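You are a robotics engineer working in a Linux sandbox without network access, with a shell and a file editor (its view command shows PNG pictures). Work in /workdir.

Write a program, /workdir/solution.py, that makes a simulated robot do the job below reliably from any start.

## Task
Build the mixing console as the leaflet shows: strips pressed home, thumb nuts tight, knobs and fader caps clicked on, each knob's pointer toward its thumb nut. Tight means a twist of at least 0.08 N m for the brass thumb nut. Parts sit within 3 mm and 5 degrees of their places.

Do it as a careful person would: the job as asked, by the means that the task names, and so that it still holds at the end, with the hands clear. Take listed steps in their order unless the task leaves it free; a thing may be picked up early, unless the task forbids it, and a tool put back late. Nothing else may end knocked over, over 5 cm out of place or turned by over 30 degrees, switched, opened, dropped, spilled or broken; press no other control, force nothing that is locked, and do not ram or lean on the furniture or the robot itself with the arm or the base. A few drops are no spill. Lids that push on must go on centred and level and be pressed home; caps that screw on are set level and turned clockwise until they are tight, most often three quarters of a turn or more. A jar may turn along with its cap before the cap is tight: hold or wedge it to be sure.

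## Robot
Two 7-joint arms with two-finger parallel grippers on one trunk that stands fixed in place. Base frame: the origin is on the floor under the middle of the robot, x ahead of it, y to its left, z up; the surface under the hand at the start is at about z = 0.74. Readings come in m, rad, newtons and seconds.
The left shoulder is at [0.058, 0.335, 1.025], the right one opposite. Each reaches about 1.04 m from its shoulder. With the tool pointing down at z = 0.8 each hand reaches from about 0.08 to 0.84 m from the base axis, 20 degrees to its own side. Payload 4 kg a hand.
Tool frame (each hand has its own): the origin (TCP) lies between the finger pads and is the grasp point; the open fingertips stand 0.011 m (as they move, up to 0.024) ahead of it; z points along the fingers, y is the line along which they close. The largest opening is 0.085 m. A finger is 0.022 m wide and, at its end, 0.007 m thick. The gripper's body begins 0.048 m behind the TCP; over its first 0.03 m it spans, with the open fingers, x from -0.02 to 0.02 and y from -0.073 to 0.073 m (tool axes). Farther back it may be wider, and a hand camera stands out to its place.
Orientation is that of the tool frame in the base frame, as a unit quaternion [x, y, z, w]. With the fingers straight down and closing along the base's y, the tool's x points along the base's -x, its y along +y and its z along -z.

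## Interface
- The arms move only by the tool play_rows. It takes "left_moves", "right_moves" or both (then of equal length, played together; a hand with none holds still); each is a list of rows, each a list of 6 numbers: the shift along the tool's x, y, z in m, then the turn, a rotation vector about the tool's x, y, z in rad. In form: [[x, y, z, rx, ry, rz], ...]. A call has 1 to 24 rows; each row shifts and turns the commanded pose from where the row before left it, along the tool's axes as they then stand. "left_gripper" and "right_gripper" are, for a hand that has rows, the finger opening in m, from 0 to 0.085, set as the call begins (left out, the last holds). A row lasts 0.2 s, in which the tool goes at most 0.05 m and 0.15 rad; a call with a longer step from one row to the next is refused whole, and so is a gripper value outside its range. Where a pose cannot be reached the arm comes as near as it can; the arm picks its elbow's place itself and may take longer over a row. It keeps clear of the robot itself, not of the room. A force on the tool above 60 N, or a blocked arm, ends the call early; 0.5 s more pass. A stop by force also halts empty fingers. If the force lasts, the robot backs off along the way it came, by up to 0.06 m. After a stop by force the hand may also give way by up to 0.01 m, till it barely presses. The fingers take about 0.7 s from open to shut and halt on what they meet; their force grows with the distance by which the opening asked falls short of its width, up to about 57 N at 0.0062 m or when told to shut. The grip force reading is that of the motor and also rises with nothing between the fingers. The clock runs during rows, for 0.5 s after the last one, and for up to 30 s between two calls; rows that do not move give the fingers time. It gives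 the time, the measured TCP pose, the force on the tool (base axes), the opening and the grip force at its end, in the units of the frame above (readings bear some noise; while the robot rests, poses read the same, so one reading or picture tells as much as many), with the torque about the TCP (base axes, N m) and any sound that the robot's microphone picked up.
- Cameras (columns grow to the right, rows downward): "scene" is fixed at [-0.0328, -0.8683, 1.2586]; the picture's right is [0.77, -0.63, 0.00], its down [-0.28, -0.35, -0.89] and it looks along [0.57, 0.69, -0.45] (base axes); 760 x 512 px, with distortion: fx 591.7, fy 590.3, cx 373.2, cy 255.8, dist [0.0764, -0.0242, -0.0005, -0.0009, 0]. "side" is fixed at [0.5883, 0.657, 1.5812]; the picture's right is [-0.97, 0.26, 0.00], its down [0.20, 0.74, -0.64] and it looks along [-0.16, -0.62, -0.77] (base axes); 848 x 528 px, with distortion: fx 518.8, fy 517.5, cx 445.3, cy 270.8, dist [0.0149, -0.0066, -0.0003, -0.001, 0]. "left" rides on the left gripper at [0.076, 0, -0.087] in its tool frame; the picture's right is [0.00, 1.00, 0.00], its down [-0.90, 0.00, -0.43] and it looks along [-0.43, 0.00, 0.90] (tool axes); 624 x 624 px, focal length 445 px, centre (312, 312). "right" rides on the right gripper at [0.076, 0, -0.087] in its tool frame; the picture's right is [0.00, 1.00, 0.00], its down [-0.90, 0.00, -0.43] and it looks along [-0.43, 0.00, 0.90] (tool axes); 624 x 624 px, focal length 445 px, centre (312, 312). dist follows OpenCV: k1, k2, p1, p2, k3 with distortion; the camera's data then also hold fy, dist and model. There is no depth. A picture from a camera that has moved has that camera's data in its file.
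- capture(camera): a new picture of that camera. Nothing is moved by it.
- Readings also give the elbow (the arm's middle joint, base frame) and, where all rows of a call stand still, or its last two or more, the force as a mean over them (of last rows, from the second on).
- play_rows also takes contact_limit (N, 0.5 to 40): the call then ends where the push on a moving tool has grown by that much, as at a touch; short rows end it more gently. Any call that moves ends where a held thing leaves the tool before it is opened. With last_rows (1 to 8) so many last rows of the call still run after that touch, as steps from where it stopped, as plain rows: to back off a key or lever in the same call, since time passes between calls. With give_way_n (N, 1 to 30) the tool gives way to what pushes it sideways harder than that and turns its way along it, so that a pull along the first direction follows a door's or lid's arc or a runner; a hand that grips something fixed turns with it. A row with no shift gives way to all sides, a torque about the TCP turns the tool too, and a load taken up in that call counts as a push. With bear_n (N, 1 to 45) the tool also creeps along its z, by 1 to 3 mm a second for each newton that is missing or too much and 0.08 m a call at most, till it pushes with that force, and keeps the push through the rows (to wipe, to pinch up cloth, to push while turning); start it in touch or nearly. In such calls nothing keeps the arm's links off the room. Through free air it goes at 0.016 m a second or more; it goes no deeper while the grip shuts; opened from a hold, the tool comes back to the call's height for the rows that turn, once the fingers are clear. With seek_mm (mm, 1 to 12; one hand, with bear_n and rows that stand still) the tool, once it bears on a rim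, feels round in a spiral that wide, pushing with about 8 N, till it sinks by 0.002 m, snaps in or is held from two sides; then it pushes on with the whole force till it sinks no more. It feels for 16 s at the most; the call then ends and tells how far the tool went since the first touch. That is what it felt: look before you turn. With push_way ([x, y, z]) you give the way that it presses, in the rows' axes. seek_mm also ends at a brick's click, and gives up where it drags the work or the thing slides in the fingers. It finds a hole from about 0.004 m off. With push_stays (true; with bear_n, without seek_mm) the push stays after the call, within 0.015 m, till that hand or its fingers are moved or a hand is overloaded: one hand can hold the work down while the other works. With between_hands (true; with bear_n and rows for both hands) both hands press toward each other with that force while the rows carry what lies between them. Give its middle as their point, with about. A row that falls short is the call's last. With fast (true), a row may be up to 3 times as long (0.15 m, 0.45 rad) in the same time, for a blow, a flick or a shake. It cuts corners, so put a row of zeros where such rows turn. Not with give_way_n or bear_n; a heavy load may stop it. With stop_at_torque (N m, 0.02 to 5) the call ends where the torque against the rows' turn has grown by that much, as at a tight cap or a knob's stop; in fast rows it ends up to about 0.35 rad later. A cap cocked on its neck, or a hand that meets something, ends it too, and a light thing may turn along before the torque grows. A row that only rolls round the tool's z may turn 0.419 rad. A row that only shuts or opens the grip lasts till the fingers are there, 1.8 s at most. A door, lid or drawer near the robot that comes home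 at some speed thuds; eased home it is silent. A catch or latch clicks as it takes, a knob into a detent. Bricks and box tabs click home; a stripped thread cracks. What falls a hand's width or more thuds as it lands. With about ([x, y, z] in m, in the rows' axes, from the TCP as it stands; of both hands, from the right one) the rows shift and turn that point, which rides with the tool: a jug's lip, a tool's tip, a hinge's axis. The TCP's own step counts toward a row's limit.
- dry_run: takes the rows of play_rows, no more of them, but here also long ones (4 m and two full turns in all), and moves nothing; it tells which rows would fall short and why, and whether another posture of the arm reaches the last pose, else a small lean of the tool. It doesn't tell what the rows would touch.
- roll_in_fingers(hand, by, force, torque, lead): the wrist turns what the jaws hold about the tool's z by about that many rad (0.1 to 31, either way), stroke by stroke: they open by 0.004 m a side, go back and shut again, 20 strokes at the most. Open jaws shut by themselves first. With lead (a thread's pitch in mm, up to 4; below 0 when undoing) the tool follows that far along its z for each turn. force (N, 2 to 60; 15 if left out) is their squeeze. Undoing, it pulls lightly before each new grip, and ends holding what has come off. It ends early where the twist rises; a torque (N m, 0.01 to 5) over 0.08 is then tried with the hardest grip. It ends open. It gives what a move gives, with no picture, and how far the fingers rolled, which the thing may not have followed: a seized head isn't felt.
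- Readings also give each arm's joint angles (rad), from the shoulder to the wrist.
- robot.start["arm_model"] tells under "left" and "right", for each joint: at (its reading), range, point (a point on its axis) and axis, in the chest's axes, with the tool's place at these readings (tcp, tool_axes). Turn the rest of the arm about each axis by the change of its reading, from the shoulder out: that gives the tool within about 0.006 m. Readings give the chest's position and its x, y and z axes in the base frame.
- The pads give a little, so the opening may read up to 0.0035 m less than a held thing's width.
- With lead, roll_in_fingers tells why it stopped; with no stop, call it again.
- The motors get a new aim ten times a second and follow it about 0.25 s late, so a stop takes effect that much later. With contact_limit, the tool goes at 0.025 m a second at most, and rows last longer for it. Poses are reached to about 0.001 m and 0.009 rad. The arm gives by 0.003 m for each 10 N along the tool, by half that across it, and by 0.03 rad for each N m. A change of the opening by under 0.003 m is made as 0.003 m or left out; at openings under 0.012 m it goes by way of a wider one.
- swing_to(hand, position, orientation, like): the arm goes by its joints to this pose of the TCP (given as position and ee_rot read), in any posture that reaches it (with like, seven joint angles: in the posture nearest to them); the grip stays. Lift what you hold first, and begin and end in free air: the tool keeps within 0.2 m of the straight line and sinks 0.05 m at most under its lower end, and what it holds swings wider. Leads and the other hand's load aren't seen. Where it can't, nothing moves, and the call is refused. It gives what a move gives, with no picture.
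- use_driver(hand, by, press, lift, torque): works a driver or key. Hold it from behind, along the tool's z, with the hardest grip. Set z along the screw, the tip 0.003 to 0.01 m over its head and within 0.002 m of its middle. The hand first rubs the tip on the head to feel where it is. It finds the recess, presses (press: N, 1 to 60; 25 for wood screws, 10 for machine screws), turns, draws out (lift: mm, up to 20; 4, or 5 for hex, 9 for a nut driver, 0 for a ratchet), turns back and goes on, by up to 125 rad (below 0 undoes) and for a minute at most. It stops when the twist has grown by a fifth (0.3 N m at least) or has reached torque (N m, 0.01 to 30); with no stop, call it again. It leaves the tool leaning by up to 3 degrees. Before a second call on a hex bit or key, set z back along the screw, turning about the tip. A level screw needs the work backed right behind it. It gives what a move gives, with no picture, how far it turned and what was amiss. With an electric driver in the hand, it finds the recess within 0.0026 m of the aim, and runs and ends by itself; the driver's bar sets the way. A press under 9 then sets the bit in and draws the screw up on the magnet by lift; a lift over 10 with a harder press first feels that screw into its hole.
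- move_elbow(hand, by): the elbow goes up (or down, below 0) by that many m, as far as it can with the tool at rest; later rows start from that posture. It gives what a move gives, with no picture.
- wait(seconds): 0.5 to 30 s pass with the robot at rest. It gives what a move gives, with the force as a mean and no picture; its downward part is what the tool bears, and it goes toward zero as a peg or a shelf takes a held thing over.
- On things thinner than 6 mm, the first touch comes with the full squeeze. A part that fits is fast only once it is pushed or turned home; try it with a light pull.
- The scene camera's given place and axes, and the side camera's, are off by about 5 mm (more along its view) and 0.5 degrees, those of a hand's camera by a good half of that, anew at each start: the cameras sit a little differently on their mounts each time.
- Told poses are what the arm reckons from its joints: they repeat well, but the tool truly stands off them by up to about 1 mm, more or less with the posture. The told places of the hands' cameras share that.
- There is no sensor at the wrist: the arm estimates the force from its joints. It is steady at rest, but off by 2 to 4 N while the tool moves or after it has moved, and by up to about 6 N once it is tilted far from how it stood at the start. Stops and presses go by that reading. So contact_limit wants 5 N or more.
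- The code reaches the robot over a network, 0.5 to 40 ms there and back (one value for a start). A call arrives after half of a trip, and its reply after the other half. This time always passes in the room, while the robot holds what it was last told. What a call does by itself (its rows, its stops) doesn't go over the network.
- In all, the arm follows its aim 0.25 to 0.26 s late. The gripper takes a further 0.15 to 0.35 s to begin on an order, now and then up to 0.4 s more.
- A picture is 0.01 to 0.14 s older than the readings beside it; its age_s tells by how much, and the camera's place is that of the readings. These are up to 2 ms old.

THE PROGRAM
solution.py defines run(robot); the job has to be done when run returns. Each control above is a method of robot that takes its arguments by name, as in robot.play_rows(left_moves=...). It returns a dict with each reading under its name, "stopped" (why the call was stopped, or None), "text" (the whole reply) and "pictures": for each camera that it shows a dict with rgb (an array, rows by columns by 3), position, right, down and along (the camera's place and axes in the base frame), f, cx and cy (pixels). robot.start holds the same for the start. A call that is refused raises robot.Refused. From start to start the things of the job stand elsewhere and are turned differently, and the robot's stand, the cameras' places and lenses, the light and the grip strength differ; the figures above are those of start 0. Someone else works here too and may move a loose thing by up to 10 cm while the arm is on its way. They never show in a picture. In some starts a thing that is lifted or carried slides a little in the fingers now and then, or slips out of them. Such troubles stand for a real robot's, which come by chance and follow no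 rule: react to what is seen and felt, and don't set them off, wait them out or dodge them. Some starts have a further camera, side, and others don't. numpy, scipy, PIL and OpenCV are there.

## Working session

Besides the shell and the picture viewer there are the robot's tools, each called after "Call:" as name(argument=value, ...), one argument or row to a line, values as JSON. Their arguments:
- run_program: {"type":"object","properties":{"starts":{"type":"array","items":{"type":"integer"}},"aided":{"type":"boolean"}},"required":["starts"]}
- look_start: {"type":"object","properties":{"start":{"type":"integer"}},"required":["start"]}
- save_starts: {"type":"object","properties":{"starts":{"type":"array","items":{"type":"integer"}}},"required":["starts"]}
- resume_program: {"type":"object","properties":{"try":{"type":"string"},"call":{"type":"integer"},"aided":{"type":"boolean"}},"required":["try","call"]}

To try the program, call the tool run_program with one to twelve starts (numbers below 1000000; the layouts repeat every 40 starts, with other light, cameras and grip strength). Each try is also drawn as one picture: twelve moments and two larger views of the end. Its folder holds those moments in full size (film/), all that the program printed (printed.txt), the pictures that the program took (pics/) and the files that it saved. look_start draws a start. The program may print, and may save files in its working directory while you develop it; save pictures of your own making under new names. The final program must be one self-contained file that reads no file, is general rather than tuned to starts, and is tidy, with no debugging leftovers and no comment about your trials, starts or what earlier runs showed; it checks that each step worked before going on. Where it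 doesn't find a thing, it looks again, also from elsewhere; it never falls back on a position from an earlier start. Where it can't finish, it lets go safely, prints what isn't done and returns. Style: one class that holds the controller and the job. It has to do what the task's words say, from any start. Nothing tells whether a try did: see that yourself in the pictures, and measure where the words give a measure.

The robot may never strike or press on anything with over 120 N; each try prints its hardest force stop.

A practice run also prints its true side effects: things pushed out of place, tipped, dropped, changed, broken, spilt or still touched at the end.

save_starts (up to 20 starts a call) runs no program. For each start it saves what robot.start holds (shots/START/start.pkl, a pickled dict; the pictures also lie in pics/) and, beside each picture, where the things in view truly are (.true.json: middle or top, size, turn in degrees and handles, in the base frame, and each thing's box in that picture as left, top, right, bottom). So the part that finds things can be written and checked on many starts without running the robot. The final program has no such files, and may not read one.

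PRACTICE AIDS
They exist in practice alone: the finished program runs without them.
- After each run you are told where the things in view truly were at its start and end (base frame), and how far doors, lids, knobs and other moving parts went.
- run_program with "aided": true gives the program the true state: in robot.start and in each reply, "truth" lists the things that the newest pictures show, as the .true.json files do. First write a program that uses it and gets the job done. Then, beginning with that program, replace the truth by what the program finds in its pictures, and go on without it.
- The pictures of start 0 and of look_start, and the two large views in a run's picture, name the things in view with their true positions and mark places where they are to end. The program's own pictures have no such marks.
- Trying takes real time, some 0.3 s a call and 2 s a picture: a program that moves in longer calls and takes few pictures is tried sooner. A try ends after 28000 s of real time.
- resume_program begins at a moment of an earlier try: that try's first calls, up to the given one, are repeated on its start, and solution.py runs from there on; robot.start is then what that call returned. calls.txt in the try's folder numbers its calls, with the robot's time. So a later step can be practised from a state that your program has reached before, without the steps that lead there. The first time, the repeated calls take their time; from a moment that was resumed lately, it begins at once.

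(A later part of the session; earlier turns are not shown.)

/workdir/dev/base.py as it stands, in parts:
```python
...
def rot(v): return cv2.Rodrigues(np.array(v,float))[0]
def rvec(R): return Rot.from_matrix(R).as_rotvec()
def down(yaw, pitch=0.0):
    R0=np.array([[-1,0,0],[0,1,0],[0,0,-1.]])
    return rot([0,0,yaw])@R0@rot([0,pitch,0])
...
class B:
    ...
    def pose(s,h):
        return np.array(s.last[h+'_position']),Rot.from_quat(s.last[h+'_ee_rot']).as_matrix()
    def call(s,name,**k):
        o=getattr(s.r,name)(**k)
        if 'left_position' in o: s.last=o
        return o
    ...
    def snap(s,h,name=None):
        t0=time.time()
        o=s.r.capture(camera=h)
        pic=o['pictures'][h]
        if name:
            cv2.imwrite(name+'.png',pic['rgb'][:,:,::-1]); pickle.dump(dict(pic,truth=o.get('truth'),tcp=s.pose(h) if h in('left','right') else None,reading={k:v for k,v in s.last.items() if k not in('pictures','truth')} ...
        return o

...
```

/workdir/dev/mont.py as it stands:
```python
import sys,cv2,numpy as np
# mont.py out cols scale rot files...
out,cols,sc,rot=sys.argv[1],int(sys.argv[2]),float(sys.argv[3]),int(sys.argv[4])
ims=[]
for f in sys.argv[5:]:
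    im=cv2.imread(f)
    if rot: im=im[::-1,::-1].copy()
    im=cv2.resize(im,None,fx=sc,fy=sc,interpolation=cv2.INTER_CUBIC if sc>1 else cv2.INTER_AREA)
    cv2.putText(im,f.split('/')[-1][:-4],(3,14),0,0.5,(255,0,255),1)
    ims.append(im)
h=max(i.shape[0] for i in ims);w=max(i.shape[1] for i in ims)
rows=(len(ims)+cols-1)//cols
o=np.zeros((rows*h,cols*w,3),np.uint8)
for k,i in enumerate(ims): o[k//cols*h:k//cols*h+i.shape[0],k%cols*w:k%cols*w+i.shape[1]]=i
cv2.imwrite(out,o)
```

View /workdir/start0/pics/000_side.png

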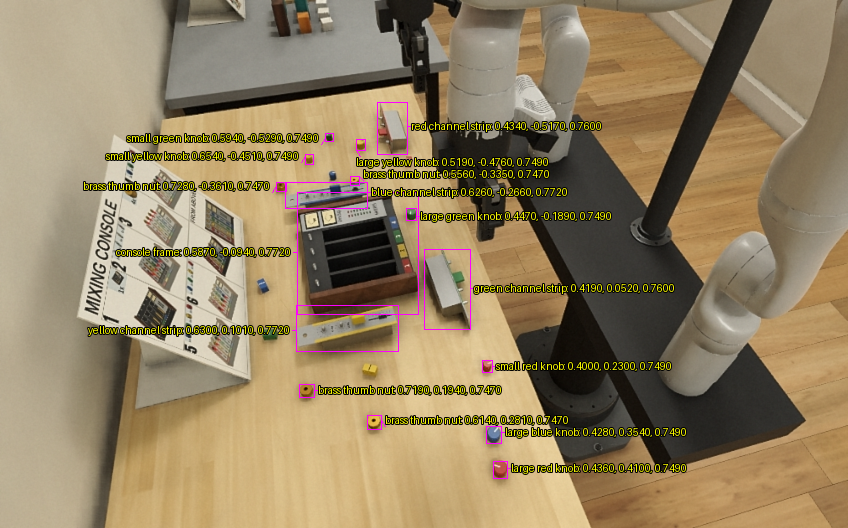

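View /workdir/start0/pics/000_right.png

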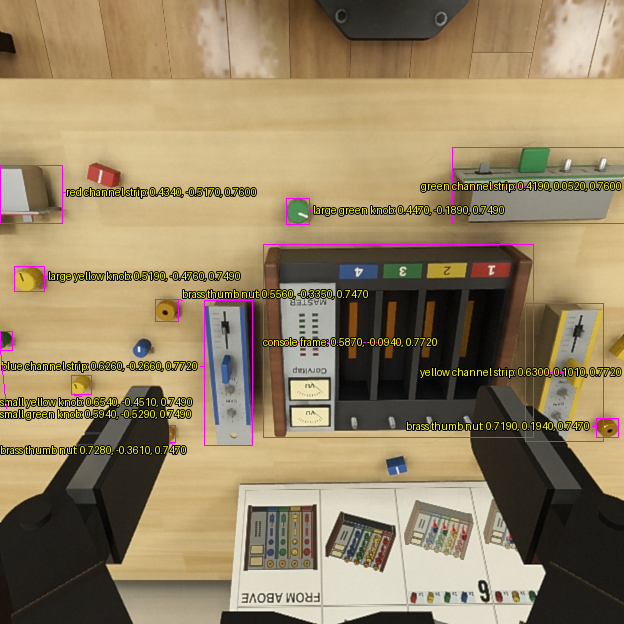

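View /workdir/dev/sheet0.png

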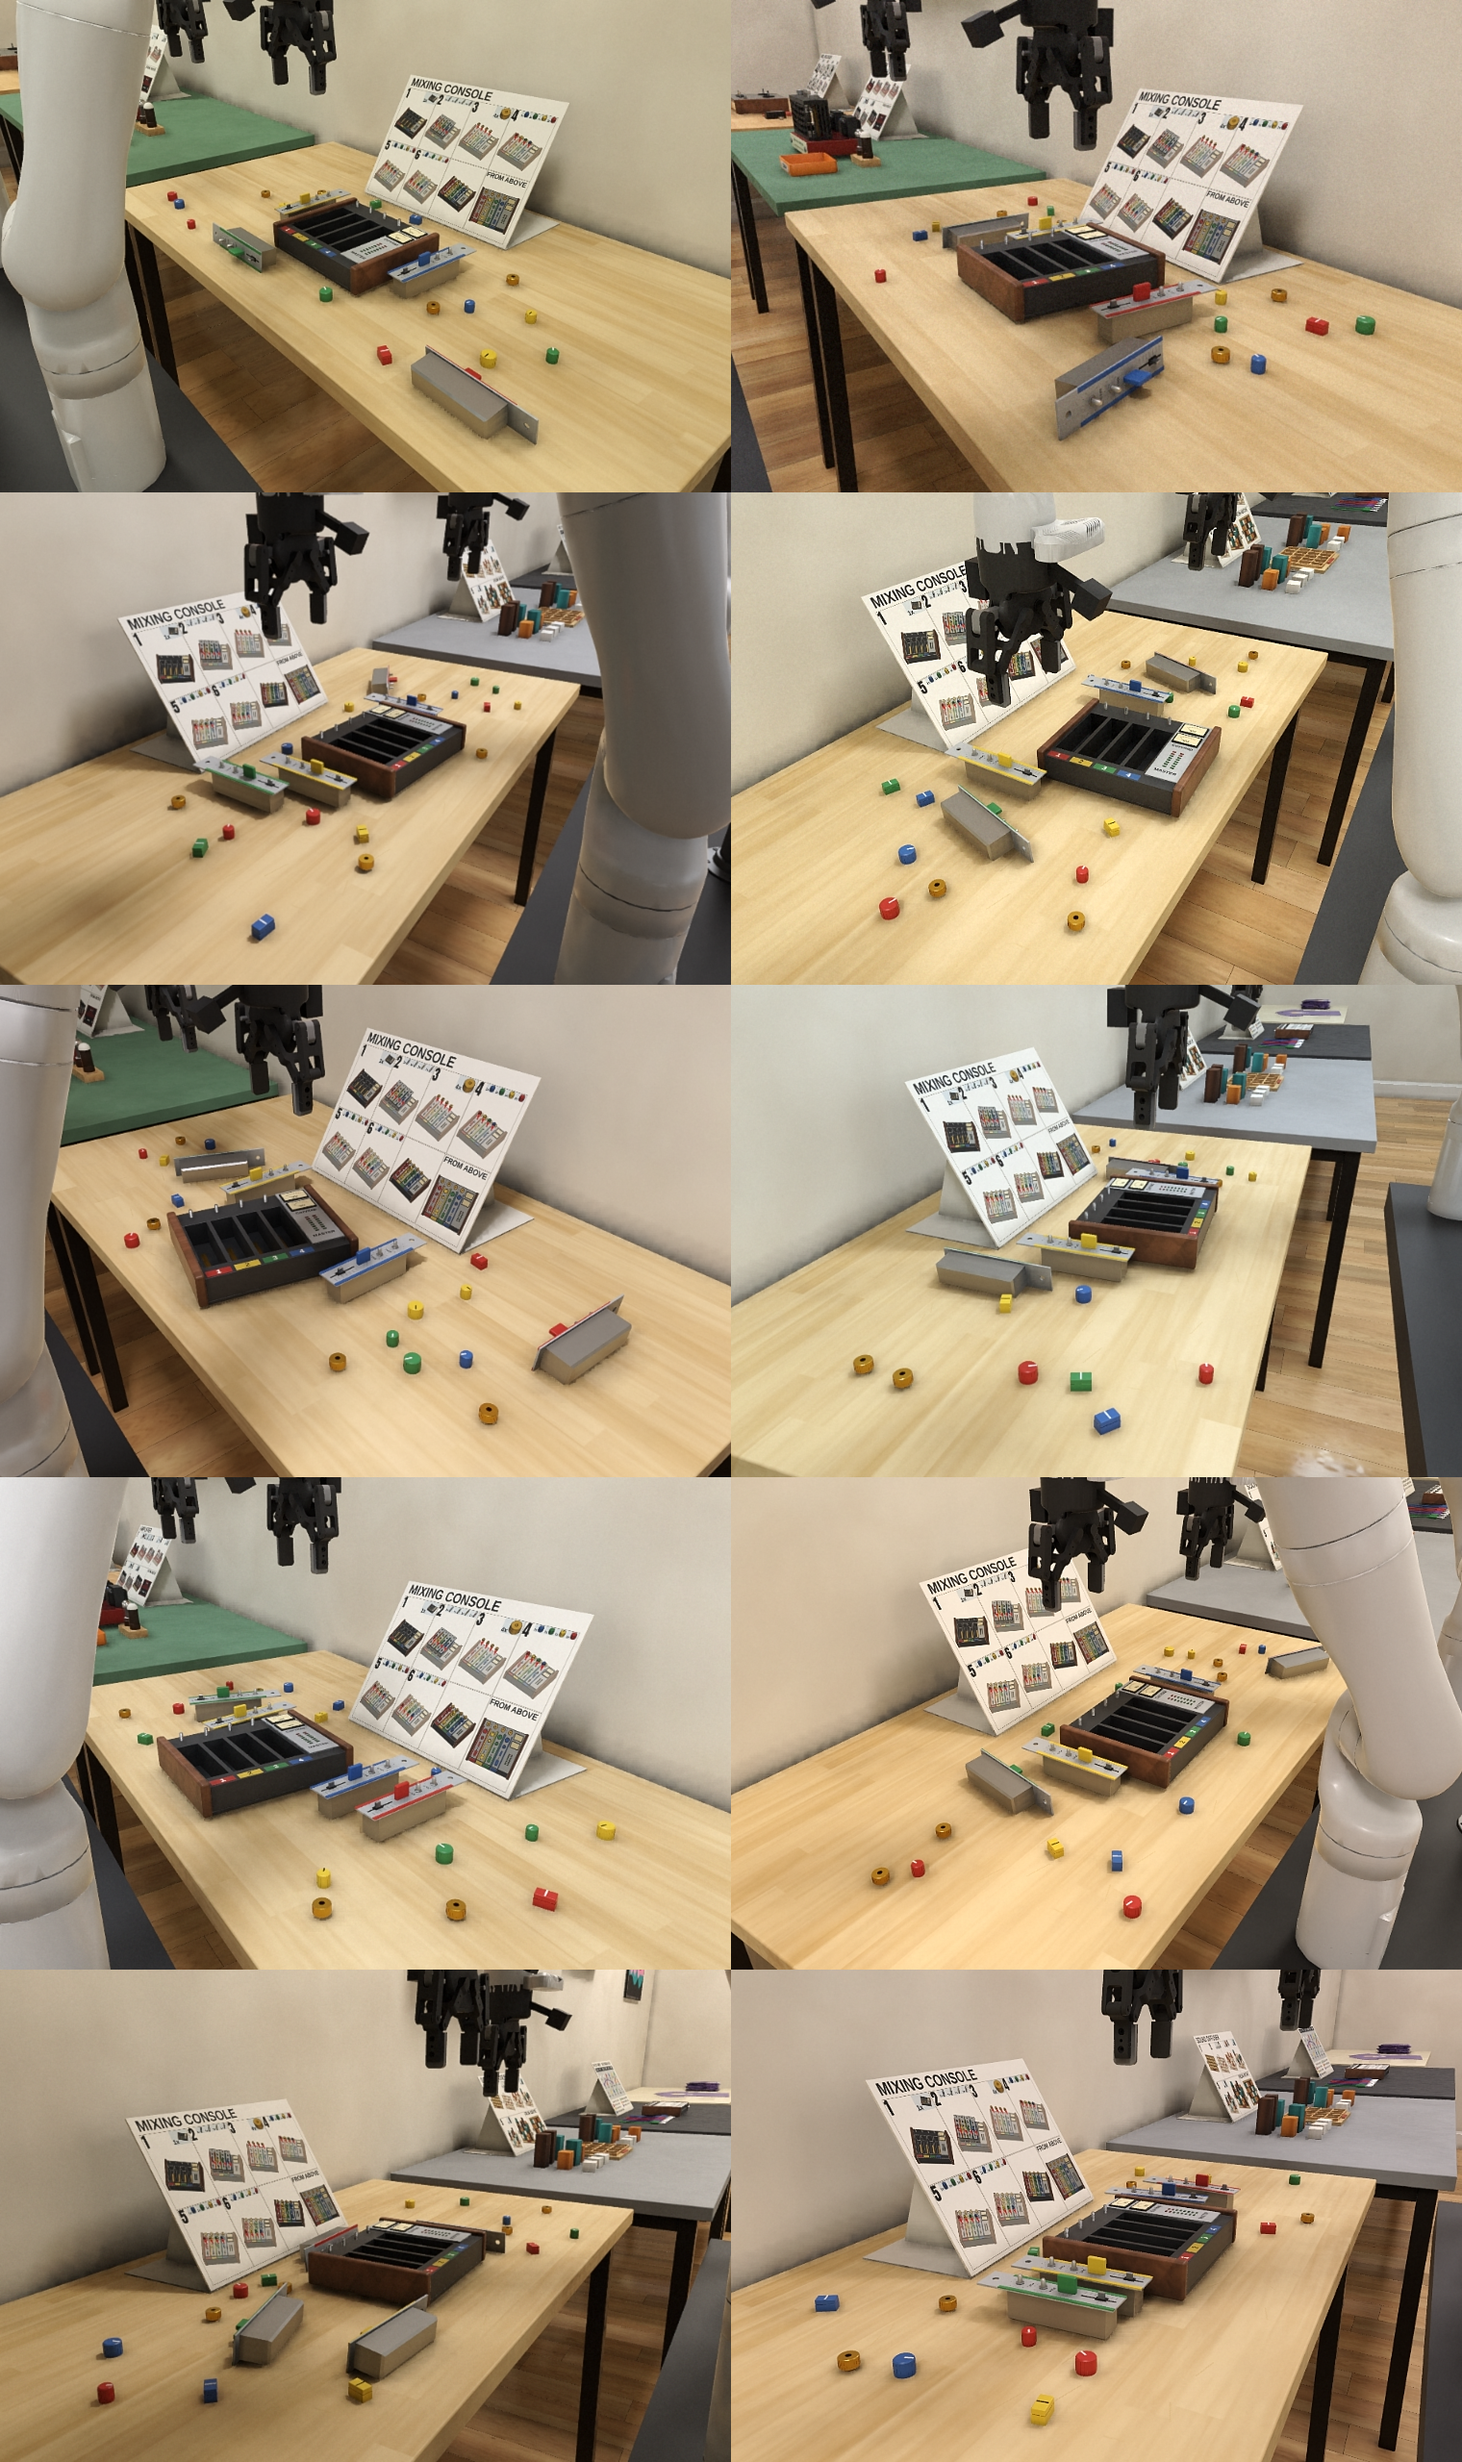

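```bash
cd /workdir; cat > dev/exp_survey.py <<'EOF'
def both(b,T):
    rows={};n=1
    for h,(p,R) in T.items():
        p0,R0=b.pose(h); n=max(n,int(np.ceil(max(np.linalg.norm(p-p0)/0.047,np.linalg.norm(rvec(R0.T@R))/0.14))))
    for h,(p,R) in T.items():
        p0,R0=b.pose(h); rv=rvec(R0.T@R); Rc=R0; rr=[]
        for i in range(n):
            rr.append([float(v) for v in list(Rc.T@(p-p0)/n)+list(rv/n)]); Rc=Rc@rot(rv/n)
        rows[h+'_moves']=rr+[[0.0]*6]
    o=b.call('play_rows',**rows)
    print([np.round((b.pose(h)[0]-T[h][0])*1000,1).tolist() for h in T],o['stopped'],o['time_s'])
def run(robot):
    b=B(robot); t0=time.time(); print('wall',t0)
    for k,(x,y,z,pitch) in enumerate([(0.38,0.40,1.15,0.0),(0.63,0.42,1.12,-0.2),(0.60,0.14,1.12,-0.2)]):
        both(b,{h:(np.array([x,sg*y,z]),down(0,pitch)) for h,sg in (('left',1),('right',-1))})
        for h in ('left','right'): b.snap(h,'s%d%s'%(k,h[0]))
    print('wall end',time.time(),time.time()-t0)
EOF
python - <<'EOF'
import sys; sys.path.insert(0,'/workdir/dev')
from base import *
print(down(0,-0.2)[:,2])
EOF
cat dev/base.py dev/exp_survey.py > solution.py
```

```text
[ 0.19866933  0.         -0.98006658]
```

Call:
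run_program(
  starts=[0,1,2,3,4,5,6,7,8,9,10,11],
)

```text
start 0: the program ran to its end; ended at 7 s after 9 calls; force stops 0; side effects: none; picture: runs/008_start0/film.png
truly, at the start (base frame, m): console frame middle [0.587, -0.094, 0.772], turned -89.0 degrees; red channel strip middle [0.434, -0.517, 0.76], turned 179.0 degrees; yellow channel strip middle [0.63, 0.101, 0.772], turned -89.0 degrees; green channel strip middle [0.419, 0.052, 0.76], turned 1.0 degrees; blue channel strip middle [0.626, -0.266, 0.772], turned -91.0 degrees; brass thumb nut middle [0.728, -0.361, 0.747], turned 172.0 degrees; brass thumb nut middle [0.556, -0.335, 0.747], turned -86.0 degrees; brass thumb nut middle [0.719, 0.194, 0.747], turned 16.0 degrees; brass thumb nut middle [0.614, 0.281, 0.747], turned 91.0 degrees; large red knob middle [0.436, 0.41, 0.749], turned -125.0 degrees; large yellow knob middle [0.519, -0.476, 0.749], turned 96.0 degrees; large green knob middle [0.447, -0.189, 0.749], turned -22.0 degrees; large blue knob middle [0.428, 0.354, 0.749], turned 124.0 degrees; small red knob middle [0.4, 0.23, 0.749], turned 87.0 degrees; small yellow knob middle [0.654, -0.451, 0.749], turned 99.0 degrees; small green knob middle [0.594, -0.529, 0.749], turned -52.0 degrees
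truly, at the end (base frame, m): console frame middle [0.587, -0.094, 0.772], turned -89.0 degrees; red channel strip middle [0.434, -0.517, 0.76], turned 179.0 degrees; yellow channel strip middle [0.63, 0.101, 0.772], turned -89.0 degrees; green channel strip middle [0.419, 0.052, 0.76], turned 1.0 degrees; blue channel strip middle [0.626, -0.266, 0.772], turned -91.0 degrees; brass thumb nut middle [0.728, -0.361, 0.747], turned 172.0 degrees; brass thumb nut middle [0.556, -0.335, 0.747], turned -86.0 degrees; brass thumb nut middle [0.719, 0.194, 0.747], turned 16.0 degrees; brass thumb nut middle [0.614, 0.281, 0.747], turned 91.0 degrees; large red knob middle [0.436, 0.41, 0.749], turned -125.0 degrees; large yellow knob middle [0.519, -0.476, 0.749], turned 96.0 degrees; large green knob middle [0.447, -0.189, 0.749], turned -22.0 degrees; large blue knob middle [0.428, 0.354, 0.749], turned 124.0 degrees; small red knob middle [0.4, 0.23, 0.749], turned 87.0 degrees; small yellow knob middle [0.654, -0.451, 0.749], turned 99.0 degrees; small green knob middle [0.594, -0.529, 0.749], turned -52.0 degrees
wall 1798436375.104641
[[-0.8, 0.1, -0.4], [-0.5, 0.2, -0.1]] None 2.5
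[[0.3, -0.2, -0.4], [0.0, 1.3, -0.2]] None 4.7
[[-1.1, 0.3, 1.2], [0.8, -0.4, 0.0]] None 6.8
wall end 1798436383.3263042 8.221664428710938

start 1: the program ran to its end; ended at 7 s after 9 calls; force stops 0; side effects: none; picture: runs/008_start1/film.png
truly, at the start (base frame, m): console frame middle [0.607, -0.031, 0.772], turned -1.0 degrees; red channel strip middle [0.633, -0.235, 0.772], turned -91.0 degrees; yellow channel strip middle [0.689, 0.117, 0.772], turned -87.0 degrees; green channel strip middle [0.61, 0.23, 0.76], turned -86.0 degrees; blue channel strip middle [0.479, -0.349, 0.76], turned 108.0 degrees; brass thumb nut middle [0.841, -0.262, 0.747], turned -128.0 degrees; brass thumb nut middle [0.638, -0.353, 0.747], turned -69.0 degrees; brass thumb nut middle [0.702, 0.367, 0.747], turned -139.0 degrees; brass thumb nut middle [0.77, 0.234, 0.747], turned -174.0 degrees; large red knob middle [0.811, 0.434, 0.749], turned -153.0 degrees; large yellow knob middle [0.693, -0.178, 0.749], turned -151.0 degrees; large green knob middle [0.853, -0.392, 0.749], turned 15.0 degrees; large blue knob middle [0.553, 0.125, 0.749], turned 4.0 degrees; small red knob middle [0.38, 0.13, 0.749], turned -19.0 degrees; small yellow knob middle [0.763, -0.224, 0.749], turned 1.0 degrees; small green knob middle [0.698, -0.292, 0.749], turned 85.0 degrees
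truly, at the end (base frame, m): console frame middle [0.607, -0.031, 0.772], turned -1.0 degrees; red channel strip middle [0.633, -0.235, 0.772], turned -91.0 degrees; yellow channel strip middle [0.689, 0.117, 0.772], turned -87.0 degrees; green channel strip middle [0.61, 0.23, 0.76], turned -86.0 degrees; blue channel strip middle [0.479, -0.349, 0.76], turned 108.0 degrees; brass thumb nut middle [0.841, -0.262, 0.747], turned -128.0 degrees; brass thumb nut middle [0.638, -0.353, 0.747], turned -69.0 degrees; brass thumb nut middle [0.702, 0.367, 0.747], turned -139.0 degrees; brass thumb nut middle [0.77, 0.234, 0.747], turned -174.0 degrees; large red knob middle [0.811, 0.434, 0.749], turned -153.0 degrees; large yellow knob middle [0.693, -0.178, 0.749], turned -151.0 degrees; large green knob middle [0.853, -0.392, 0.749], turned 15.0 degrees; large blue knob middle [0.553, 0.125, 0.749], turned 4.0 degrees; small red knob middle [0.38, 0.13, 0.749], turned -19.0 degrees; small yellow knob middle [0.763, -0.224, 0.749], turned 1.0 degrees; small green knob middle [0.698, -0.292, 0.749], turned 85.0 degrees
wall 1798436334.7813077
[[-0.2, 0.7, 0.0], [0.2, 0.2, 0.1]] None 2.8
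[[0.3, -0.4, 0.2], [-0.1, 0.8, -0.4]] None 5.0
[[-0.8, -0.6, 0.8], [0.1, 0.7, 0.4]] None 7.1
wall end 1798436343.7321553 8.950848579406738

start 2: the program ran to its end; ended at 7 s after 9 calls; force stops 0; side effects: none; picture: runs/008_start2/film.png
truly, at the start (base frame, m): console frame middle [0.51, -0.039, 0.772], turned -97.0 degrees; red channel strip middle [0.698, -0.373, 0.76], turned 28.0 degrees; yellow channel strip middle [0.562, 0.143, 0.772], turned -93.0 degrees; green channel strip middle [0.646, 0.215, 0.772], turned -92.0 degrees; blue channel strip middle [0.567, -0.217, 0.772], turned -92.0 degrees; brass thumb nut middle [0.584, -0.357, 0.747], turned -64.0 degrees; brass thumb nut middle [0.352, -0.14, 0.747], turned 180.0 degrees; brass thumb nut middle [0.37, 0.265, 0.747], turned 120.0 degrees; brass thumb nut middle [0.71, 0.292, 0.747], turned -107.0 degrees; large red knob middle [0.498, 0.214, 0.749], turned -119.0 degrees; large yellow knob middle [0.701, -0.207, 0.749], turned 23.0 degrees; large green knob middle [0.516, -0.537, 0.749], turned -180.0 degrees; large blue knob middle [0.683, 0.046, 0.749], turned -29.0 degrees; small red knob middle [0.58, 0.313, 0.749], turned -147.0 degrees; small yellow knob middle [0.368, -0.426, 0.749], turned 28.0 degrees; small green knob middle [0.448, -0.505, 0.749], turned 67.0 degrees
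truly, at the end (base frame, m): console frame middle [0.51, -0.039, 0.772], turned -97.0 degrees; red channel strip middle [0.698, -0.373, 0.76], turned 28.0 degrees; yellow channel strip middle [0.562, 0.143, 0.772], turned -93.0 degrees; green channel strip middle [0.646, 0.215, 0.772], turned -92.0 degrees; blue channel strip middle [0.567, -0.217, 0.772], turned -92.0 degrees; brass thumb nut middle [0.584, -0.357, 0.747], turned -64.0 degrees; brass thumb nut middle [0.352, -0.14, 0.747], turned 180.0 degrees; brass thumb nut middle [0.37, 0.265, 0.747], turned 120.0 degrees; brass thumb nut middle [0.71, 0.292, 0.747], turned -107.0 degrees; large red knob middle [0.498, 0.214, 0.749], turned -119.0 degrees; large yellow knob middle [0.701, -0.207, 0.749], turned 23.0 degrees; large green knob middle [0.516, -0.537, 0.749], turned -180.0 degrees; large blue knob middle [0.683, 0.046, 0.749], turned -29.0 degrees; small red knob middle [0.58, 0.313, 0.749], turned -147.0 degrees; small yellow knob middle [0.368, -0.426, 0.749], turned 28.0 degrees; small green knob middle [0.448, -0.505, 0.749], turned 67.0 degrees
wall 1798436375.7727768
[[-0.2, -0.2, -0.1], [-0.2, -0.5, -0.2]] None 2.8
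[[-0.1, 0.1, -0.5], [0.2, 0.5, -0.8]] None 4.8
[[-0.6, -0.3, -0.9], [-0.5, 0.6, 0.5]] None 6.8
wall end 1798436383.9084384 8.135661840438843

start 3: the program ran to its end; ended at 9 s after 9 calls; force stops 0; side effects: none; picture: runs/008_start3/film.png
truly, at the start (base frame, m): console frame middle [0.516, 0.023, 0.772], turned -177.0 degrees; red channel strip middle [0.573, -0.324, 0.76], turned 70.0 degrees; yellow channel strip middle [0.688, 0.18, 0.772], turned -90.0 degrees; green channel strip middle [0.613, 0.289, 0.76], turned 73.0 degrees; blue channel strip middle [0.626, -0.16, 0.772], turned -88.0 degrees; brass thumb nut middle [0.712, -0.328, 0.747], turned -61.0 degrees; brass thumb nut middle [0.475, -0.522, 0.747], turned 62.0 degrees; brass thumb nut middle [0.599, 0.413, 0.747], turned 106.0 degrees; brass thumb nut middle [0.413, 0.368, 0.747], turned 61.0 degrees; large red knob middle [0.628, 0.468, 0.749], turned 163.0 degrees; large yellow knob middle [0.475, -0.446, 0.749], turned -84.0 degrees; large green knob middle [0.422, -0.237, 0.749], turned 11.0 degrees; large blue knob middle [0.681, 0.386, 0.749], turned 136.0 degrees; small red knob middle [0.448, 0.297, 0.749], turned -177.0 degrees; small yellow knob middle [0.586, -0.419, 0.749], turned 165.0 degrees; small green knob middle [0.557, -0.228, 0.749], turned -177.0 degrees
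truly, at the end (base frame, m): console frame middle [0.516, 0.023, 0.772], turned -177.0 degrees; red channel strip middle [0.573, -0.324, 0.76], turned 70.0 degrees; yellow channel strip middle [0.688, 0.18, 0.772], turned -90.0 degrees; green channel strip middle [0.613, 0.289, 0.76], turned 73.0 degrees; blue channel strip middle [0.626, -0.16, 0.772], turned -88.0 degrees; brass thumb nut middle [0.712, -0.328, 0.747], turned -61.0 degrees; brass thumb nut middle [0.475, -0.522, 0.747], turned 62.0 degrees; brass thumb nut middle [0.599, 0.413, 0.747], turned 106.0 degrees; brass thumb nut middle [0.413, 0.368, 0.747], turned 61.0 degrees; large red knob middle [0.628, 0.468, 0.749], turned 163.0 degrees; large yellow knob middle [0.475, -0.446, 0.749], turned -84.0 degrees; large green knob middle [0.422, -0.237, 0.749], turned 11.0 degrees; large blue knob middle [0.681, 0.386, 0.749], turned 136.0 degrees; small red knob middle [0.448, 0.297, 0.749], turned -177.0 degrees; small yellow knob middle [0.586, -0.419, 0.749], turned 165.0 degrees; small green knob middle [0.557, -0.228, 0.749], turned -177.0 degrees
wall 1798436336.6965144
[[-0.2, 0.0, 1.0], [0.0, -0.2, 0.0]] None 4.0
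[[-0.2, 0.6, -1.9], [0.0, 0.2, 0.4]] None 6.3
[[0.0, -0.6, -0.1], [-0.5, 0.2, -0.2]] None 8.7
wall end 1798436346.4996853 9.803171873092651

start 4: the program ran to its end; ended at 7 s after 9 calls; force stops 0; side effects: none; picture: runs/008_start4/film.png
truly, at the start (base frame, m): console frame middle [0.476, 0.008, 0.772], turned -13.0 degrees; red channel strip middle [0.692, -0.45, 0.76], turned -90.0 degrees; yellow channel strip middle [0.593, 0.179, 0.772], turned -89.0 degrees; green channel strip middle [0.574, 0.328, 0.76], turned -111.0 degrees; blue channel strip middle [0.573, -0.162, 0.772], turned -89.0 degrees; brass thumb nut middle [0.498, -0.456, 0.747], turned 105.0 degrees; brass thumb nut middle [0.414, -0.28, 0.747], turned -139.0 degrees; brass thumb nut middle [0.573, 0.519, 0.747], turned 135.0 degrees; brass thumb nut middle [0.375, 0.2, 0.747], turned -51.0 degrees; large red knob middle [0.324, 0.169, 0.749], turned -34.0 degrees; large yellow knob middle [0.563, -0.264, 0.749], turned 137.0 degrees; large green knob middle [0.486, -0.341, 0.749], turned 69.0 degrees; large blue knob middle [0.614, 0.459, 0.749], turned 101.0 degrees; small red knob middle [0.479, 0.498, 0.749], turned 172.0 degrees; small yellow knob middle [0.651, -0.278, 0.749], turned 179.0 degrees; small green knob middle [0.498, -0.29, 0.749], turned 136.0 degrees
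truly, at the end (base frame, m): console frame middle [0.476, 0.008, 0.772], turned -13.0 degrees; red channel strip middle [0.692, -0.45, 0.76], turned -90.0 degrees; yellow channel strip middle [0.593, 0.179, 0.772], turned -89.0 degrees; green channel strip middle [0.574, 0.328, 0.76], turned -111.0 degrees; blue channel strip middle [0.573, -0.162, 0.772], turned -89.0 degrees; brass thumb nut middle [0.498, -0.456, 0.747], turned 105.0 degrees; brass thumb nut middle [0.414, -0.28, 0.747], turned -139.0 degrees; brass thumb nut middle [0.573, 0.519, 0.747], turned 135.0 degrees; brass thumb nut middle [0.375, 0.2, 0.747], turned -51.0 degrees; large red knob middle [0.324, 0.169, 0.749], turned -34.0 degrees; large yellow knob middle [0.563, -0.264, 0.749], turned 137.0 degrees; large green knob middle [0.486, -0.341, 0.749], turned 69.0 degrees; large blue knob middle [0.614, 0.459, 0.749], turned 101.0 degrees; small red knob middle [0.479, 0.498, 0.749], turned 172.0 degrees; small yellow knob middle [0.651, -0.278, 0.749], turned 179.0 degrees; small green knob middle [0.498, -0.29, 0.749], turned 136.0 degrees
wall 1798436356.4990022
[[0.3, 0.2, 0.2], [0.3, -0.4, 0.6]] None 2.8
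[[-0.7, 0.5, -1.0], [0.1, 0.3, -1.3]] None 5.0
[[0.1, -0.5, 0.0], [-1.5, 0.3, 0.8]] None 7.3
wall end 1798436365.3184478 8.819446086883545

start 5: the program ran to its end; ended at 8 s after 9 calls; force stops 0; side effects: none; picture: runs/008_start5/film.png
truly, at the start (base frame, m): console frame middle [0.563, -0.041, 0.772], turned -87.0 degrees; red channel strip middle [0.646, -0.298, 0.76], turned 86.0 degrees; yellow channel strip middle [0.627, 0.139, 0.772], turned -89.0 degrees; green channel strip middle [0.724, 0.22, 0.76], turned 89.0 degrees; blue channel strip middle [0.57, -0.221, 0.772], turned -94.0 degrees; brass thumb nut middle [0.82, -0.451, 0.747], turned -79.0 degrees; brass thumb nut middle [0.494, -0.311, 0.747], turned 62.0 degrees; brass thumb nut middle [0.763, 0.458, 0.747], turned 104.0 degrees; brass thumb nut middle [0.703, 0.463, 0.747], turned 100.0 degrees; large red knob middle [0.574, 0.404, 0.749], turned 120.0 degrees; large yellow knob middle [0.59, -0.478, 0.749], turned 30.0 degrees; large green knob middle [0.586, -0.389, 0.749], turned -157.0 degrees; large blue knob middle [0.582, 0.216, 0.749], turned -40.0 degrees; small red knob middle [0.382, 0.331, 0.749], turned -164.0 degrees; small yellow knob middle [0.431, -0.378, 0.749], turned 31.0 degrees; small green knob middle [0.483, -0.4, 0.749], turned -20.0 degrees
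truly, at the end (base frame, m): console frame middle [0.563, -0.041, 0.772], turned -87.0 degrees; red channel strip middle [0.646, -0.298, 0.76], turned 86.0 degrees; yellow channel strip middle [0.627, 0.139, 0.772], turned -89.0 degrees; green channel strip middle [0.724, 0.22, 0.76], turned 89.0 degrees; blue channel strip middle [0.57, -0.221, 0.772], turned -94.0 degrees; brass thumb nut middle [0.82, -0.451, 0.747], turned -79.0 degrees; brass thumb nut middle [0.494, -0.311, 0.747], turned 62.0 degrees; brass thumb nut middle [0.763, 0.458, 0.747], turned 104.0 degrees; brass thumb nut middle [0.703, 0.463, 0.747], turned 100.0 degrees; large red knob middle [0.574, 0.404, 0.749], turned 120.0 degrees; large yellow knob middle [0.59, -0.478, 0.749], turned 30.0 degrees; large green knob middle [0.586, -0.389, 0.749], turned -157.0 degrees; large blue knob middle [0.582, 0.216, 0.749], turned -40.0 degrees; small red knob middle [0.382, 0.331, 0.749], turned -164.0 degrees; small yellow knob middle [0.431, -0.378, 0.749], turned 31.0 degrees; small green knob middle [0.483, -0.4, 0.749], turned -20.0 degrees
wall 1798436355.9770508
[[-0.1, 0.1, 0.0], [0.2, -0.5, 0.3]] None 3.5
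[[0.2, -0.2, -0.9], [0.3, 2.0, -0.5]] None 5.6
[[0.5, -0.3, -0.5], [-1.1, 0.1, 0.1]] None 7.6
wall end 1798436364.7451859 8.768135786056519

start 6: the program ran to its end; ended at 8 s after 9 calls; force stops 0; side effects: none; picture: runs/008_start6/film.png
truly, at the start (base frame, m): console frame middle [0.416, 0.028, 0.772], turned -1.0 degrees; red channel strip middle [0.536, -0.234, 0.772], turned -84.0 degrees; yellow channel strip middle [0.483, 0.183, 0.772], turned -82.0 degrees; green channel strip middle [0.5, 0.295, 0.772], turned -106.0 degrees; blue channel strip middle [0.516, -0.15, 0.772], turned -84.0 degrees; brass thumb nut middle [0.444, -0.424, 0.747], turned 113.0 degrees; brass thumb nut middle [0.323, -0.34, 0.747], turned -44.0 degrees; brass thumb nut middle [0.311, 0.413, 0.747], turned -38.0 degrees; brass thumb nut middle [0.594, 0.388, 0.747], turned -37.0 degrees; large red knob middle [0.409, 0.379, 0.749], turned -69.0 degrees; large yellow knob middle [0.726, -0.412, 0.749], turned 82.0 degrees; large green knob middle [0.507, -0.335, 0.749], turned 2.0 degrees; large blue knob middle [0.665, 0.381, 0.749], turned 103.0 degrees; small red knob middle [0.558, 0.467, 0.749], turned -32.0 degrees; small yellow knob middle [0.353, -0.295, 0.749], turned -38.0 degrees; small green knob middle [0.639, -0.361, 0.749], turned 99.0 degrees
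truly, at the end (base frame, m): console frame middle [0.416, 0.028, 0.772], turned -1.0 degrees; red channel strip middle [0.536, -0.234, 0.772], turned -84.0 degrees; yellow channel strip middle [0.483, 0.183, 0.772], turned -82.0 degrees; green channel strip middle [0.5, 0.295, 0.772], turned -106.0 degrees; blue channel strip middle [0.516, -0.15, 0.772], turned -84.0 degrees; brass thumb nut middle [0.444, -0.424, 0.747], turned 113.0 degrees; brass thumb nut middle [0.323, -0.34, 0.747], turned -44.0 degrees; brass thumb nut middle [0.311, 0.413, 0.747], turned -38.0 degrees; brass thumb nut middle [0.594, 0.388, 0.747], turned -37.0 degrees; large red knob middle [0.409, 0.379, 0.749], turned -69.0 degrees; large yellow knob middle [0.726, -0.412, 0.749], turned 82.0 degrees; large green knob middle [0.507, -0.335, 0.749], turned 2.0 degrees; large blue knob middle [0.665, 0.381, 0.749], turned 103.0 degrees; small red knob middle [0.558, 0.467, 0.749], turned -32.0 degrees; small yellow knob middle [0.353, -0.295, 0.749], turned -38.0 degrees; small green knob middle [0.639, -0.361, 0.749], turned 99.0 degrees
wall 1798436376.2420275
[[-0.5, 0.3, 0.5], [-0.4, 0.1, -0.2]] None 3.4
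[[0.1, 0.8, -1.6], [0.3, 0.0, -0.1]] None 5.6
[[0.5, -1.0, -0.6], [-0.5, 0.2, 0.4]] None 7.9
wall end 1798436385.197327 8.955300092697144

start 7: the program ran to its end; ended at 9 s after 9 calls; force stops 0; side effects: none; picture: runs/008_start7/film.png
truly, at the start (base frame, m): console frame middle [0.479, 0.058, 0.772], turned -88.0 degrees; red channel strip middle [0.36, -0.413, 0.76], turned 152.0 degrees; yellow channel strip middle [0.513, 0.233, 0.772], turned -87.0 degrees; green channel strip middle [0.569, 0.324, 0.76], turned 78.0 degrees; blue channel strip middle [0.524, -0.131, 0.772], turned -89.0 degrees; brass thumb nut middle [0.517, -0.32, 0.747], turned -174.0 degrees; brass thumb nut middle [0.477, -0.256, 0.747], turned -147.0 degrees; brass thumb nut middle [0.577, 0.568, 0.747], turned 98.0 degrees; brass thumb nut middle [0.58, 0.457, 0.747], turned -99.0 degrees; large red knob middle [0.279, 0.425, 0.749], turned -14.0 degrees; large yellow knob middle [0.64, -0.314, 0.749], turned -79.0 degrees; large green knob middle [0.331, -0.034, 0.749], turned -176.0 degrees; large blue knob middle [0.321, 0.202, 0.749], turned 2.0 degrees; small red knob middle [0.548, 0.53, 0.749], turned -85.0 degrees; small yellow knob middle [0.589, -0.329, 0.749], turned -162.0 degrees; small green knob middle [0.63, -0.081, 0.749], turned -87.0 degrees
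truly, at the end (base frame, m): console frame middle [0.479, 0.058, 0.772], turned -88.0 degrees; red channel strip middle [0.36, -0.413, 0.76], turned 152.0 degrees; yellow channel strip middle [0.513, 0.233, 0.772], turned -87.0 degrees; green channel strip middle [0.569, 0.324, 0.76], turned 78.0 degrees; blue channel strip middle [0.524, -0.131, 0.772], turned -89.0 degrees; brass thumb nut middle [0.517, -0.32, 0.747], turned -174.0 degrees; brass thumb nut middle [0.477, -0.256, 0.747], turned -147.0 degrees; brass thumb nut middle [0.577, 0.568, 0.747], turned 98.0 degrees; brass thumb nut middle [0.58, 0.457, 0.747], turned -99.0 degrees; large red knob middle [0.279, 0.425, 0.749], turned -14.0 degrees; large yellow knob middle [0.64, -0.314, 0.749], turned -79.0 degrees; large green knob middle [0.331, -0.034, 0.749], turned -176.0 degrees; large blue knob middle [0.321, 0.202, 0.749], turned 2.0 degrees; small red knob middle [0.548, 0.53, 0.749], turned -85.0 degrees; small yellow knob middle [0.589, -0.329, 0.749], turned -162.0 degrees; small green knob middle [0.63, -0.081, 0.749], turned -87.0 degrees
wall 1798436357.0692503
[[-0.5, 0.4, 0.0], [-0.5, -0.3, -0.2]] None 4.3
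[[0.5, 0.2, -0.3], [0.2, 1.8, -1.1]] None 6.6
[[-1.0, -0.1, 0.7], [-0.4, 0.1, -0.2]] None 8.8
wall end 1798436366.846418 9.77716851234436

start 8: the program ran to its end; ended at 9 s after 9 calls; force stops 0; side effects: none; picture: runs/008_start8/film.png
truly, at the start (base frame, m): console frame middle [0.58, 0.016, 0.772], turned -88.0 degrees; red channel strip middle [0.736, 0.004, 0.76], turned 3.0 degrees; yellow channel strip middle [0.455, 0.259, 0.76], turned 176.0 degrees; green channel strip middle [0.618, 0.315, 0.76], turned -161.0 degrees; blue channel strip middle [0.557, -0.164, 0.76], turned 91.0 degrees; brass thumb nut middle [0.507, -0.297, 0.747], turned 25.0 degrees; brass thumb nut middle [0.488, -0.503, 0.747], turned -42.0 degrees; brass thumb nut middle [0.694, 0.186, 0.747], turned -140.0 degrees; brass thumb nut middle [0.717, 0.316, 0.747], turned -24.0 degrees; large red knob middle [0.744, 0.231, 0.749], turned -109.0 degrees; large yellow knob middle [0.78, -0.394, 0.749], turned 10.0 degrees; large green knob middle [0.677, -0.48, 0.749], turned -3.0 degrees; large blue knob middle [0.751, 0.456, 0.749], turned 108.0 degrees; small red knob middle [0.665, 0.53, 0.749], turned 126.0 degrees; small yellow knob middle [0.696, -0.199, 0.749], turned -29.0 degrees; small green knob middle [0.386, -0.34, 0.749], turned 2.0 degrees
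truly, at the end (base frame, m): console frame middle [0.58, 0.016, 0.772], turned -88.0 degrees; red channel strip middle [0.736, 0.004, 0.76], turned 3.0 degrees; yellow channel strip middle [0.455, 0.259, 0.76], turned 176.0 degrees; green channel strip middle [0.618, 0.315, 0.76], turned -161.0 degrees; blue channel strip middle [0.557, -0.164, 0.76], turned 91.0 degrees; brass thumb nut middle [0.507, -0.297, 0.747], turned 25.0 degrees; brass thumb nut middle [0.488, -0.503, 0.747], turned -42.0 degrees; brass thumb nut middle [0.694, 0.186, 0.747], turned -140.0 degrees; brass thumb nut middle [0.717, 0.316, 0.747], turned -24.0 degrees; large red knob middle [0.744, 0.231, 0.749], turned -109.0 degrees; large yellow knob middle [0.78, -0.394, 0.749], turned 10.0 degrees; large green knob middle [0.677, -0.48, 0.749], turned -3.0 degrees; large blue knob middle [0.751, 0.456, 0.749], turned 108.0 degrees; small red knob middle [0.665, 0.53, 0.749], turned 126.0 degrees; small yellow knob middle [0.696, -0.199, 0.749], turned -29.0 degrees; small green knob middle [0.386, -0.34, 0.749], turned 2.0 degrees
wall 1798436337.4542391
[[0.1, -0.4, 0.3], [-0.1, -0.7, -0.5]] None 4.6
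[[-0.7, 0.5, -0.9], [-0.5, 0.7, -0.1]] None 6.8
[[-0.7, -0.4, 0.1], [1.4, 0.2, -1.0]] None 8.9
wall end 1798436347.9654891 10.511250495910645

start 9: the program ran to its end; ended at 10 s after 9 calls; force stops 0; side effects: none; picture: runs/008_start9/film.png
truly, at the start (base frame, m): console frame middle [0.542, 0.071, 0.772], turned -90.0 degrees; red channel strip middle [0.572, -0.216, 0.772], turned -95.0 degrees; yellow channel strip middle [0.558, 0.246, 0.772], turned -87.0 degrees; green channel strip middle [0.564, 0.312, 0.772], turned -88.0 degrees; blue channel strip middle [0.605, -0.125, 0.772], turned -83.0 degrees; brass thumb nut middle [0.718, -0.276, 0.747], turned -34.0 degrees; brass thumb nut middle [0.358, -0.218, 0.747], turned 9.0 degrees; brass thumb nut middle [0.695, 0.342, 0.747], turned 131.0 degrees; brass thumb nut middle [0.698, 0.496, 0.747], turned -176.0 degrees; large red knob middle [0.475, 0.39, 0.749], turned -120.0 degrees; large yellow knob middle [0.748, -0.388, 0.749], turned -80.0 degrees; large green knob middle [0.429, -0.472, 0.749], turned 84.0 degrees; large blue knob middle [0.639, 0.478, 0.749], turned 110.0 degrees; small red knob middle [0.558, 0.369, 0.749], turned 35.0 degrees; small yellow knob middle [0.593, -0.392, 0.749], turned 154.0 degrees; small green knob middle [0.682, 0.046, 0.749], turned -87.0 degrees
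truly, at the end (base frame, m): console frame middle [0.542, 0.071, 0.772], turned -90.0 degrees; red channel strip middle [0.572, -0.216, 0.772], turned -95.0 degrees; yellow channel strip middle [0.558, 0.246, 0.772], turned -87.0 degrees; green channel strip middle [0.564, 0.312, 0.772], turned -88.0 degrees; blue channel strip middle [0.605, -0.125, 0.772], turned -83.0 degrees; brass thumb nut middle [0.718, -0.276, 0.747], turned -34.0 degrees; brass thumb nut middle [0.358, -0.218, 0.747], turned 9.0 degrees; brass thumb nut middle [0.695, 0.342, 0.747], turned 131.0 degrees; brass thumb nut middle [0.698, 0.496, 0.747], turned -176.0 degrees; large red knob middle [0.475, 0.39, 0.749], turned -120.0 degrees; large yellow knob middle [0.748, -0.388, 0.749], turned -80.0 degrees; large green knob middle [0.429, -0.472, 0.749], turned 84.0 degrees; large blue knob middle [0.639, 0.478, 0.749], turned 110.0 degrees; small red knob middle [0.558, 0.369, 0.749], turned 35.0 degrees; small yellow knob middle [0.593, -0.392, 0.749], turned 154.0 degrees; small green knob middle [0.682, 0.046, 0.749], turned -87.0 degrees
wall 1798436335.810853
[[-0.2, -0.1, 0.5], [-0.2, -0.1, -0.1]] None 4.9
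[[-0.3, 1.1, -0.8], [0.5, 0.6, 0.3]] None 7.1
[[-0.3, -0.3, 0.6], [0.0, -0.4, 0.7]] None 9.5
wall end 1798436346.111782 10.300929546356201

start 10: the program ran to its end; ended at 8 s after 9 calls; force stops 0; side effects: none; picture: runs/008_start10/film.png
truly, at the start (base frame, m): console frame middle [0.6, 0.002, 0.772], turned 6.0 degrees; red channel strip middle [0.815, -0.339, 0.76], turned -140.0 degrees; yellow channel strip middle [0.688, 0.165, 0.772], turned -89.0 degrees; green channel strip middle [0.638, 0.265, 0.76], turned 80.0 degrees; blue channel strip middle [0.671, -0.164, 0.772], turned -90.0 degrees; brass thumb nut middle [0.629, -0.507, 0.747], turned 162.0 degrees; brass thumb nut middle [0.491, -0.257, 0.747], turned 30.0 degrees; brass thumb nut middle [0.713, 0.495, 0.747], turned -146.0 degrees; brass thumb nut middle [0.496, 0.404, 0.747], turned 166.0 degrees; large red knob middle [0.583, 0.493, 0.749], turned -166.0 degrees; large yellow knob middle [0.492, -0.169, 0.749], turned 6.0 degrees; large green knob middle [0.687, -0.375, 0.749], turned -104.0 degrees; large blue knob middle [0.791, 0.254, 0.749], turned -32.0 degrees; small red knob middle [0.746, 0.347, 0.749], turned -95.0 degrees; small yellow knob middle [0.548, -0.15, 0.749], turned -2.0 degrees; small green knob middle [0.708, -0.28, 0.749], turned 55.0 degrees
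truly, at the end (base frame, m): console frame middle [0.6, 0.002, 0.772], turned 6.0 degrees; red channel strip middle [0.815, -0.339, 0.76], turned -140.0 degrees; yellow channel strip middle [0.688, 0.165, 0.772], turned -89.0 degrees; green channel strip middle [0.638, 0.265, 0.76], turned 80.0 degrees; blue channel strip middle [0.671, -0.164, 0.772], turned -90.0 degrees; brass thumb nut middle [0.629, -0.507, 0.747], turned 162.0 degrees; brass thumb nut middle [0.491, -0.257, 0.747], turned 30.0 degrees; brass thumb nut middle [0.713, 0.495, 0.747], turned -146.0 degrees; brass thumb nut middle [0.496, 0.404, 0.747], turned 166.0 degrees; large red knob middle [0.583, 0.493, 0.749], turned -166.0 degrees; large yellow knob middle [0.492, -0.169, 0.749], turned 6.0 degrees; large green knob middle [0.687, -0.375, 0.749], turned -104.0 degrees; large blue knob middle [0.791, 0.254, 0.749], turned -32.0 degrees; small red knob middle [0.746, 0.347, 0.749], turned -95.0 degrees; small yellow knob middle [0.548, -0.15, 0.749], turned -2.0 degrees; small green knob middle [0.708, -0.28, 0.749], turned 55.0 degrees
wall 1798436378.5917225
[[-0.4, 0.1, 0.1], [-0.7, -0.2, 0.8]] None 3.8
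[[0.2, -0.5, -0.4], [1.0, 1.5, -1.1]] None 6.0
[[-0.3, -0.2, 0.9], [-0.9, 0.1, 0.8]] None 8.1
wall end 1798436390.1308985 11.53917670249939

start 11: the program ran to its end; ended at 9 s after 9 calls; force stops 0; side effects: none; picture: runs/008_start11/film.png
truly, at the start (base frame, m): console frame middle [0.533, 0.055, 0.772], turned 89.0 degrees; red channel strip middle [0.61, -0.183, 0.772], turned -92.0 degrees; yellow channel strip middle [0.687, 0.232, 0.76], turned 90.0 degrees; green channel strip middle [0.625, 0.342, 0.772], turned -95.0 degrees; blue channel strip middle [0.626, -0.116, 0.772], turned -91.0 degrees; brass thumb nut middle [0.699, -0.021, 0.747], turned 6.0 degrees; brass thumb nut middle [0.739, -0.259, 0.747], turned -102.0 degrees; brass thumb nut middle [0.68, 0.512, 0.747], turned 61.0 degrees; brass thumb nut middle [0.424, 0.329, 0.747], turned -144.0 degrees; large red knob middle [0.747, 0.525, 0.749], turned 80.0 degrees; large yellow knob middle [0.666, -0.237, 0.749], turned -72.0 degrees; large green knob middle [0.463, -0.418, 0.749], turned 104.0 degrees; large blue knob middle [0.623, 0.444, 0.749], turned -76.0 degrees; small red knob middle [0.573, 0.437, 0.749], turned -160.0 degrees; small yellow knob middle [0.738, -0.323, 0.749], turned -17.0 degrees; small green knob middle [0.555, -0.436, 0.749], turned 82.0 degrees
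truly, at the end (base frame, m): console frame middle [0.533, 0.055, 0.772], turned 89.0 degrees; red channel strip middle [0.61, -0.183, 0.772], turned -92.0 degrees; yellow channel strip middle [0.687, 0.232, 0.76], turned 90.0 degrees; green channel strip middle [0.625, 0.342, 0.772], turned -95.0 degrees; blue channel strip middle [0.626, -0.116, 0.772], turned -91.0 degrees; brass thumb nut middle [0.699, -0.021, 0.747], turned 6.0 degrees; brass thumb nut middle [0.739, -0.259, 0.747], turned -102.0 degrees; brass thumb nut middle [0.68, 0.512, 0.747], turned 61.0 degrees; brass thumb nut middle [0.424, 0.329, 0.747], turned -144.0 degrees; large red knob middle [0.747, 0.525, 0.749], turned 80.0 degrees; large yellow knob middle [0.666, -0.237, 0.749], turned -72.0 degrees; large green knob middle [0.463, -0.418, 0.749], turned 104.0 degrees; large blue knob middle [0.623, 0.444, 0.749], turned -76.0 degrees; small red knob middle [0.573, 0.437, 0.749], turned -160.0 degrees; small yellow knob middle [0.738, -0.323, 0.749], turned -17.0 degrees; small green knob middle [0.555, -0.436, 0.749], turned 82.0 degrees
wall 1798436359.1023743
[[-0.2, 0.1, -0.1], [0.1, -0.3, 0.3]] None 4.6
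[[0.2, 0.0, 0.0], [0.0, 0.3, -0.1]] None 6.7
[[0.3, -1.1, 0.3], [0.5, 0.5, 0.6]] None 8.7
wall end 1798436368.8850782 9.78270435333252
```

```bash
cd /workdir; ls runs; grep wall runs/*/printed.txt
```

```text
002_start1
004_start0
005_start0
006_start0
007_start0
008_start0
008_start1
008_start10
008_start11
008_start2
008_start3
008_start4
008_start5
008_start6
008_start7
008_start8
008_start9
runs/008_start0/printed.txt:wall 1798436375.104641
runs/008_start0/printed.txt:wall end 1798436383.3263042 8.221664428710938
runs/008_start1/printed.txt:wall 1798436334.7813077
runs/008_start1/printed.txt:wall end 1798436343.7321553 8.950848579406738
runs/008_start10/printed.txt:wall 1798436378.5917225
runs/008_start10/printed.txt:wall end 1798436390.1308985 11.53917670249939
runs/008_start11/printed.txt:wall 1798436359.1023743
runs/008_start11/printed.txt:wall end 1798436368.8850782 9.78270435333252
runs/008_start2/printed.txt:wall 1798436375.7727768
runs/008_start2/printed.txt:wall end 1798436383.9084384 8.135661840438843
runs/008_start3/printed.txt:wall 1798436336.6965144
runs/008_start3/printed.txt:wall end 1798436346.4996853 9.803171873092651
runs/008_start4/printed.txt:wall 1798436356.4990022
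runs/008_start4/printed.txt:wall end 1798436365.3184478 8.819446086883545
runs/008_start5/printed.txt:wall 1798436355.9770508
runs/008_start5/printed.txt:wall end 1798436364.7451859 8.768135786056519
runs/008_start6/printed.txt:wall 1798436376.2420275
runs/008_start6/printed.txt:wall end 1798436385.197327 8.955300092697144
runs/008_start7/printed.txt:wall 1798436357.0692503
runs/008_start7/printed.txt:wall end 1798436366.846418 9.77716851234436
runs/008_start8/printed.txt:wall 1798436337.4542391
runs/008_start8/printed.txt:wall end 1798436347.9654891 10.511250495910645
runs/008_start9/printed.txt:wall 1798436335.810853
runs/008_start9/printed.txt:wall end 1798436346.111782 10.300929546356201
```

```bash
cd /workdir; python dev/mont.py dev/m.png 3 0.8 1 runs/008_start8/s{0,1,2}l.png runs/008_start8/s{0,1,2}r.png runs/008_start1/s{1,2}l.png runs/008_start1/s2r.png
```

```text
(no output)
```

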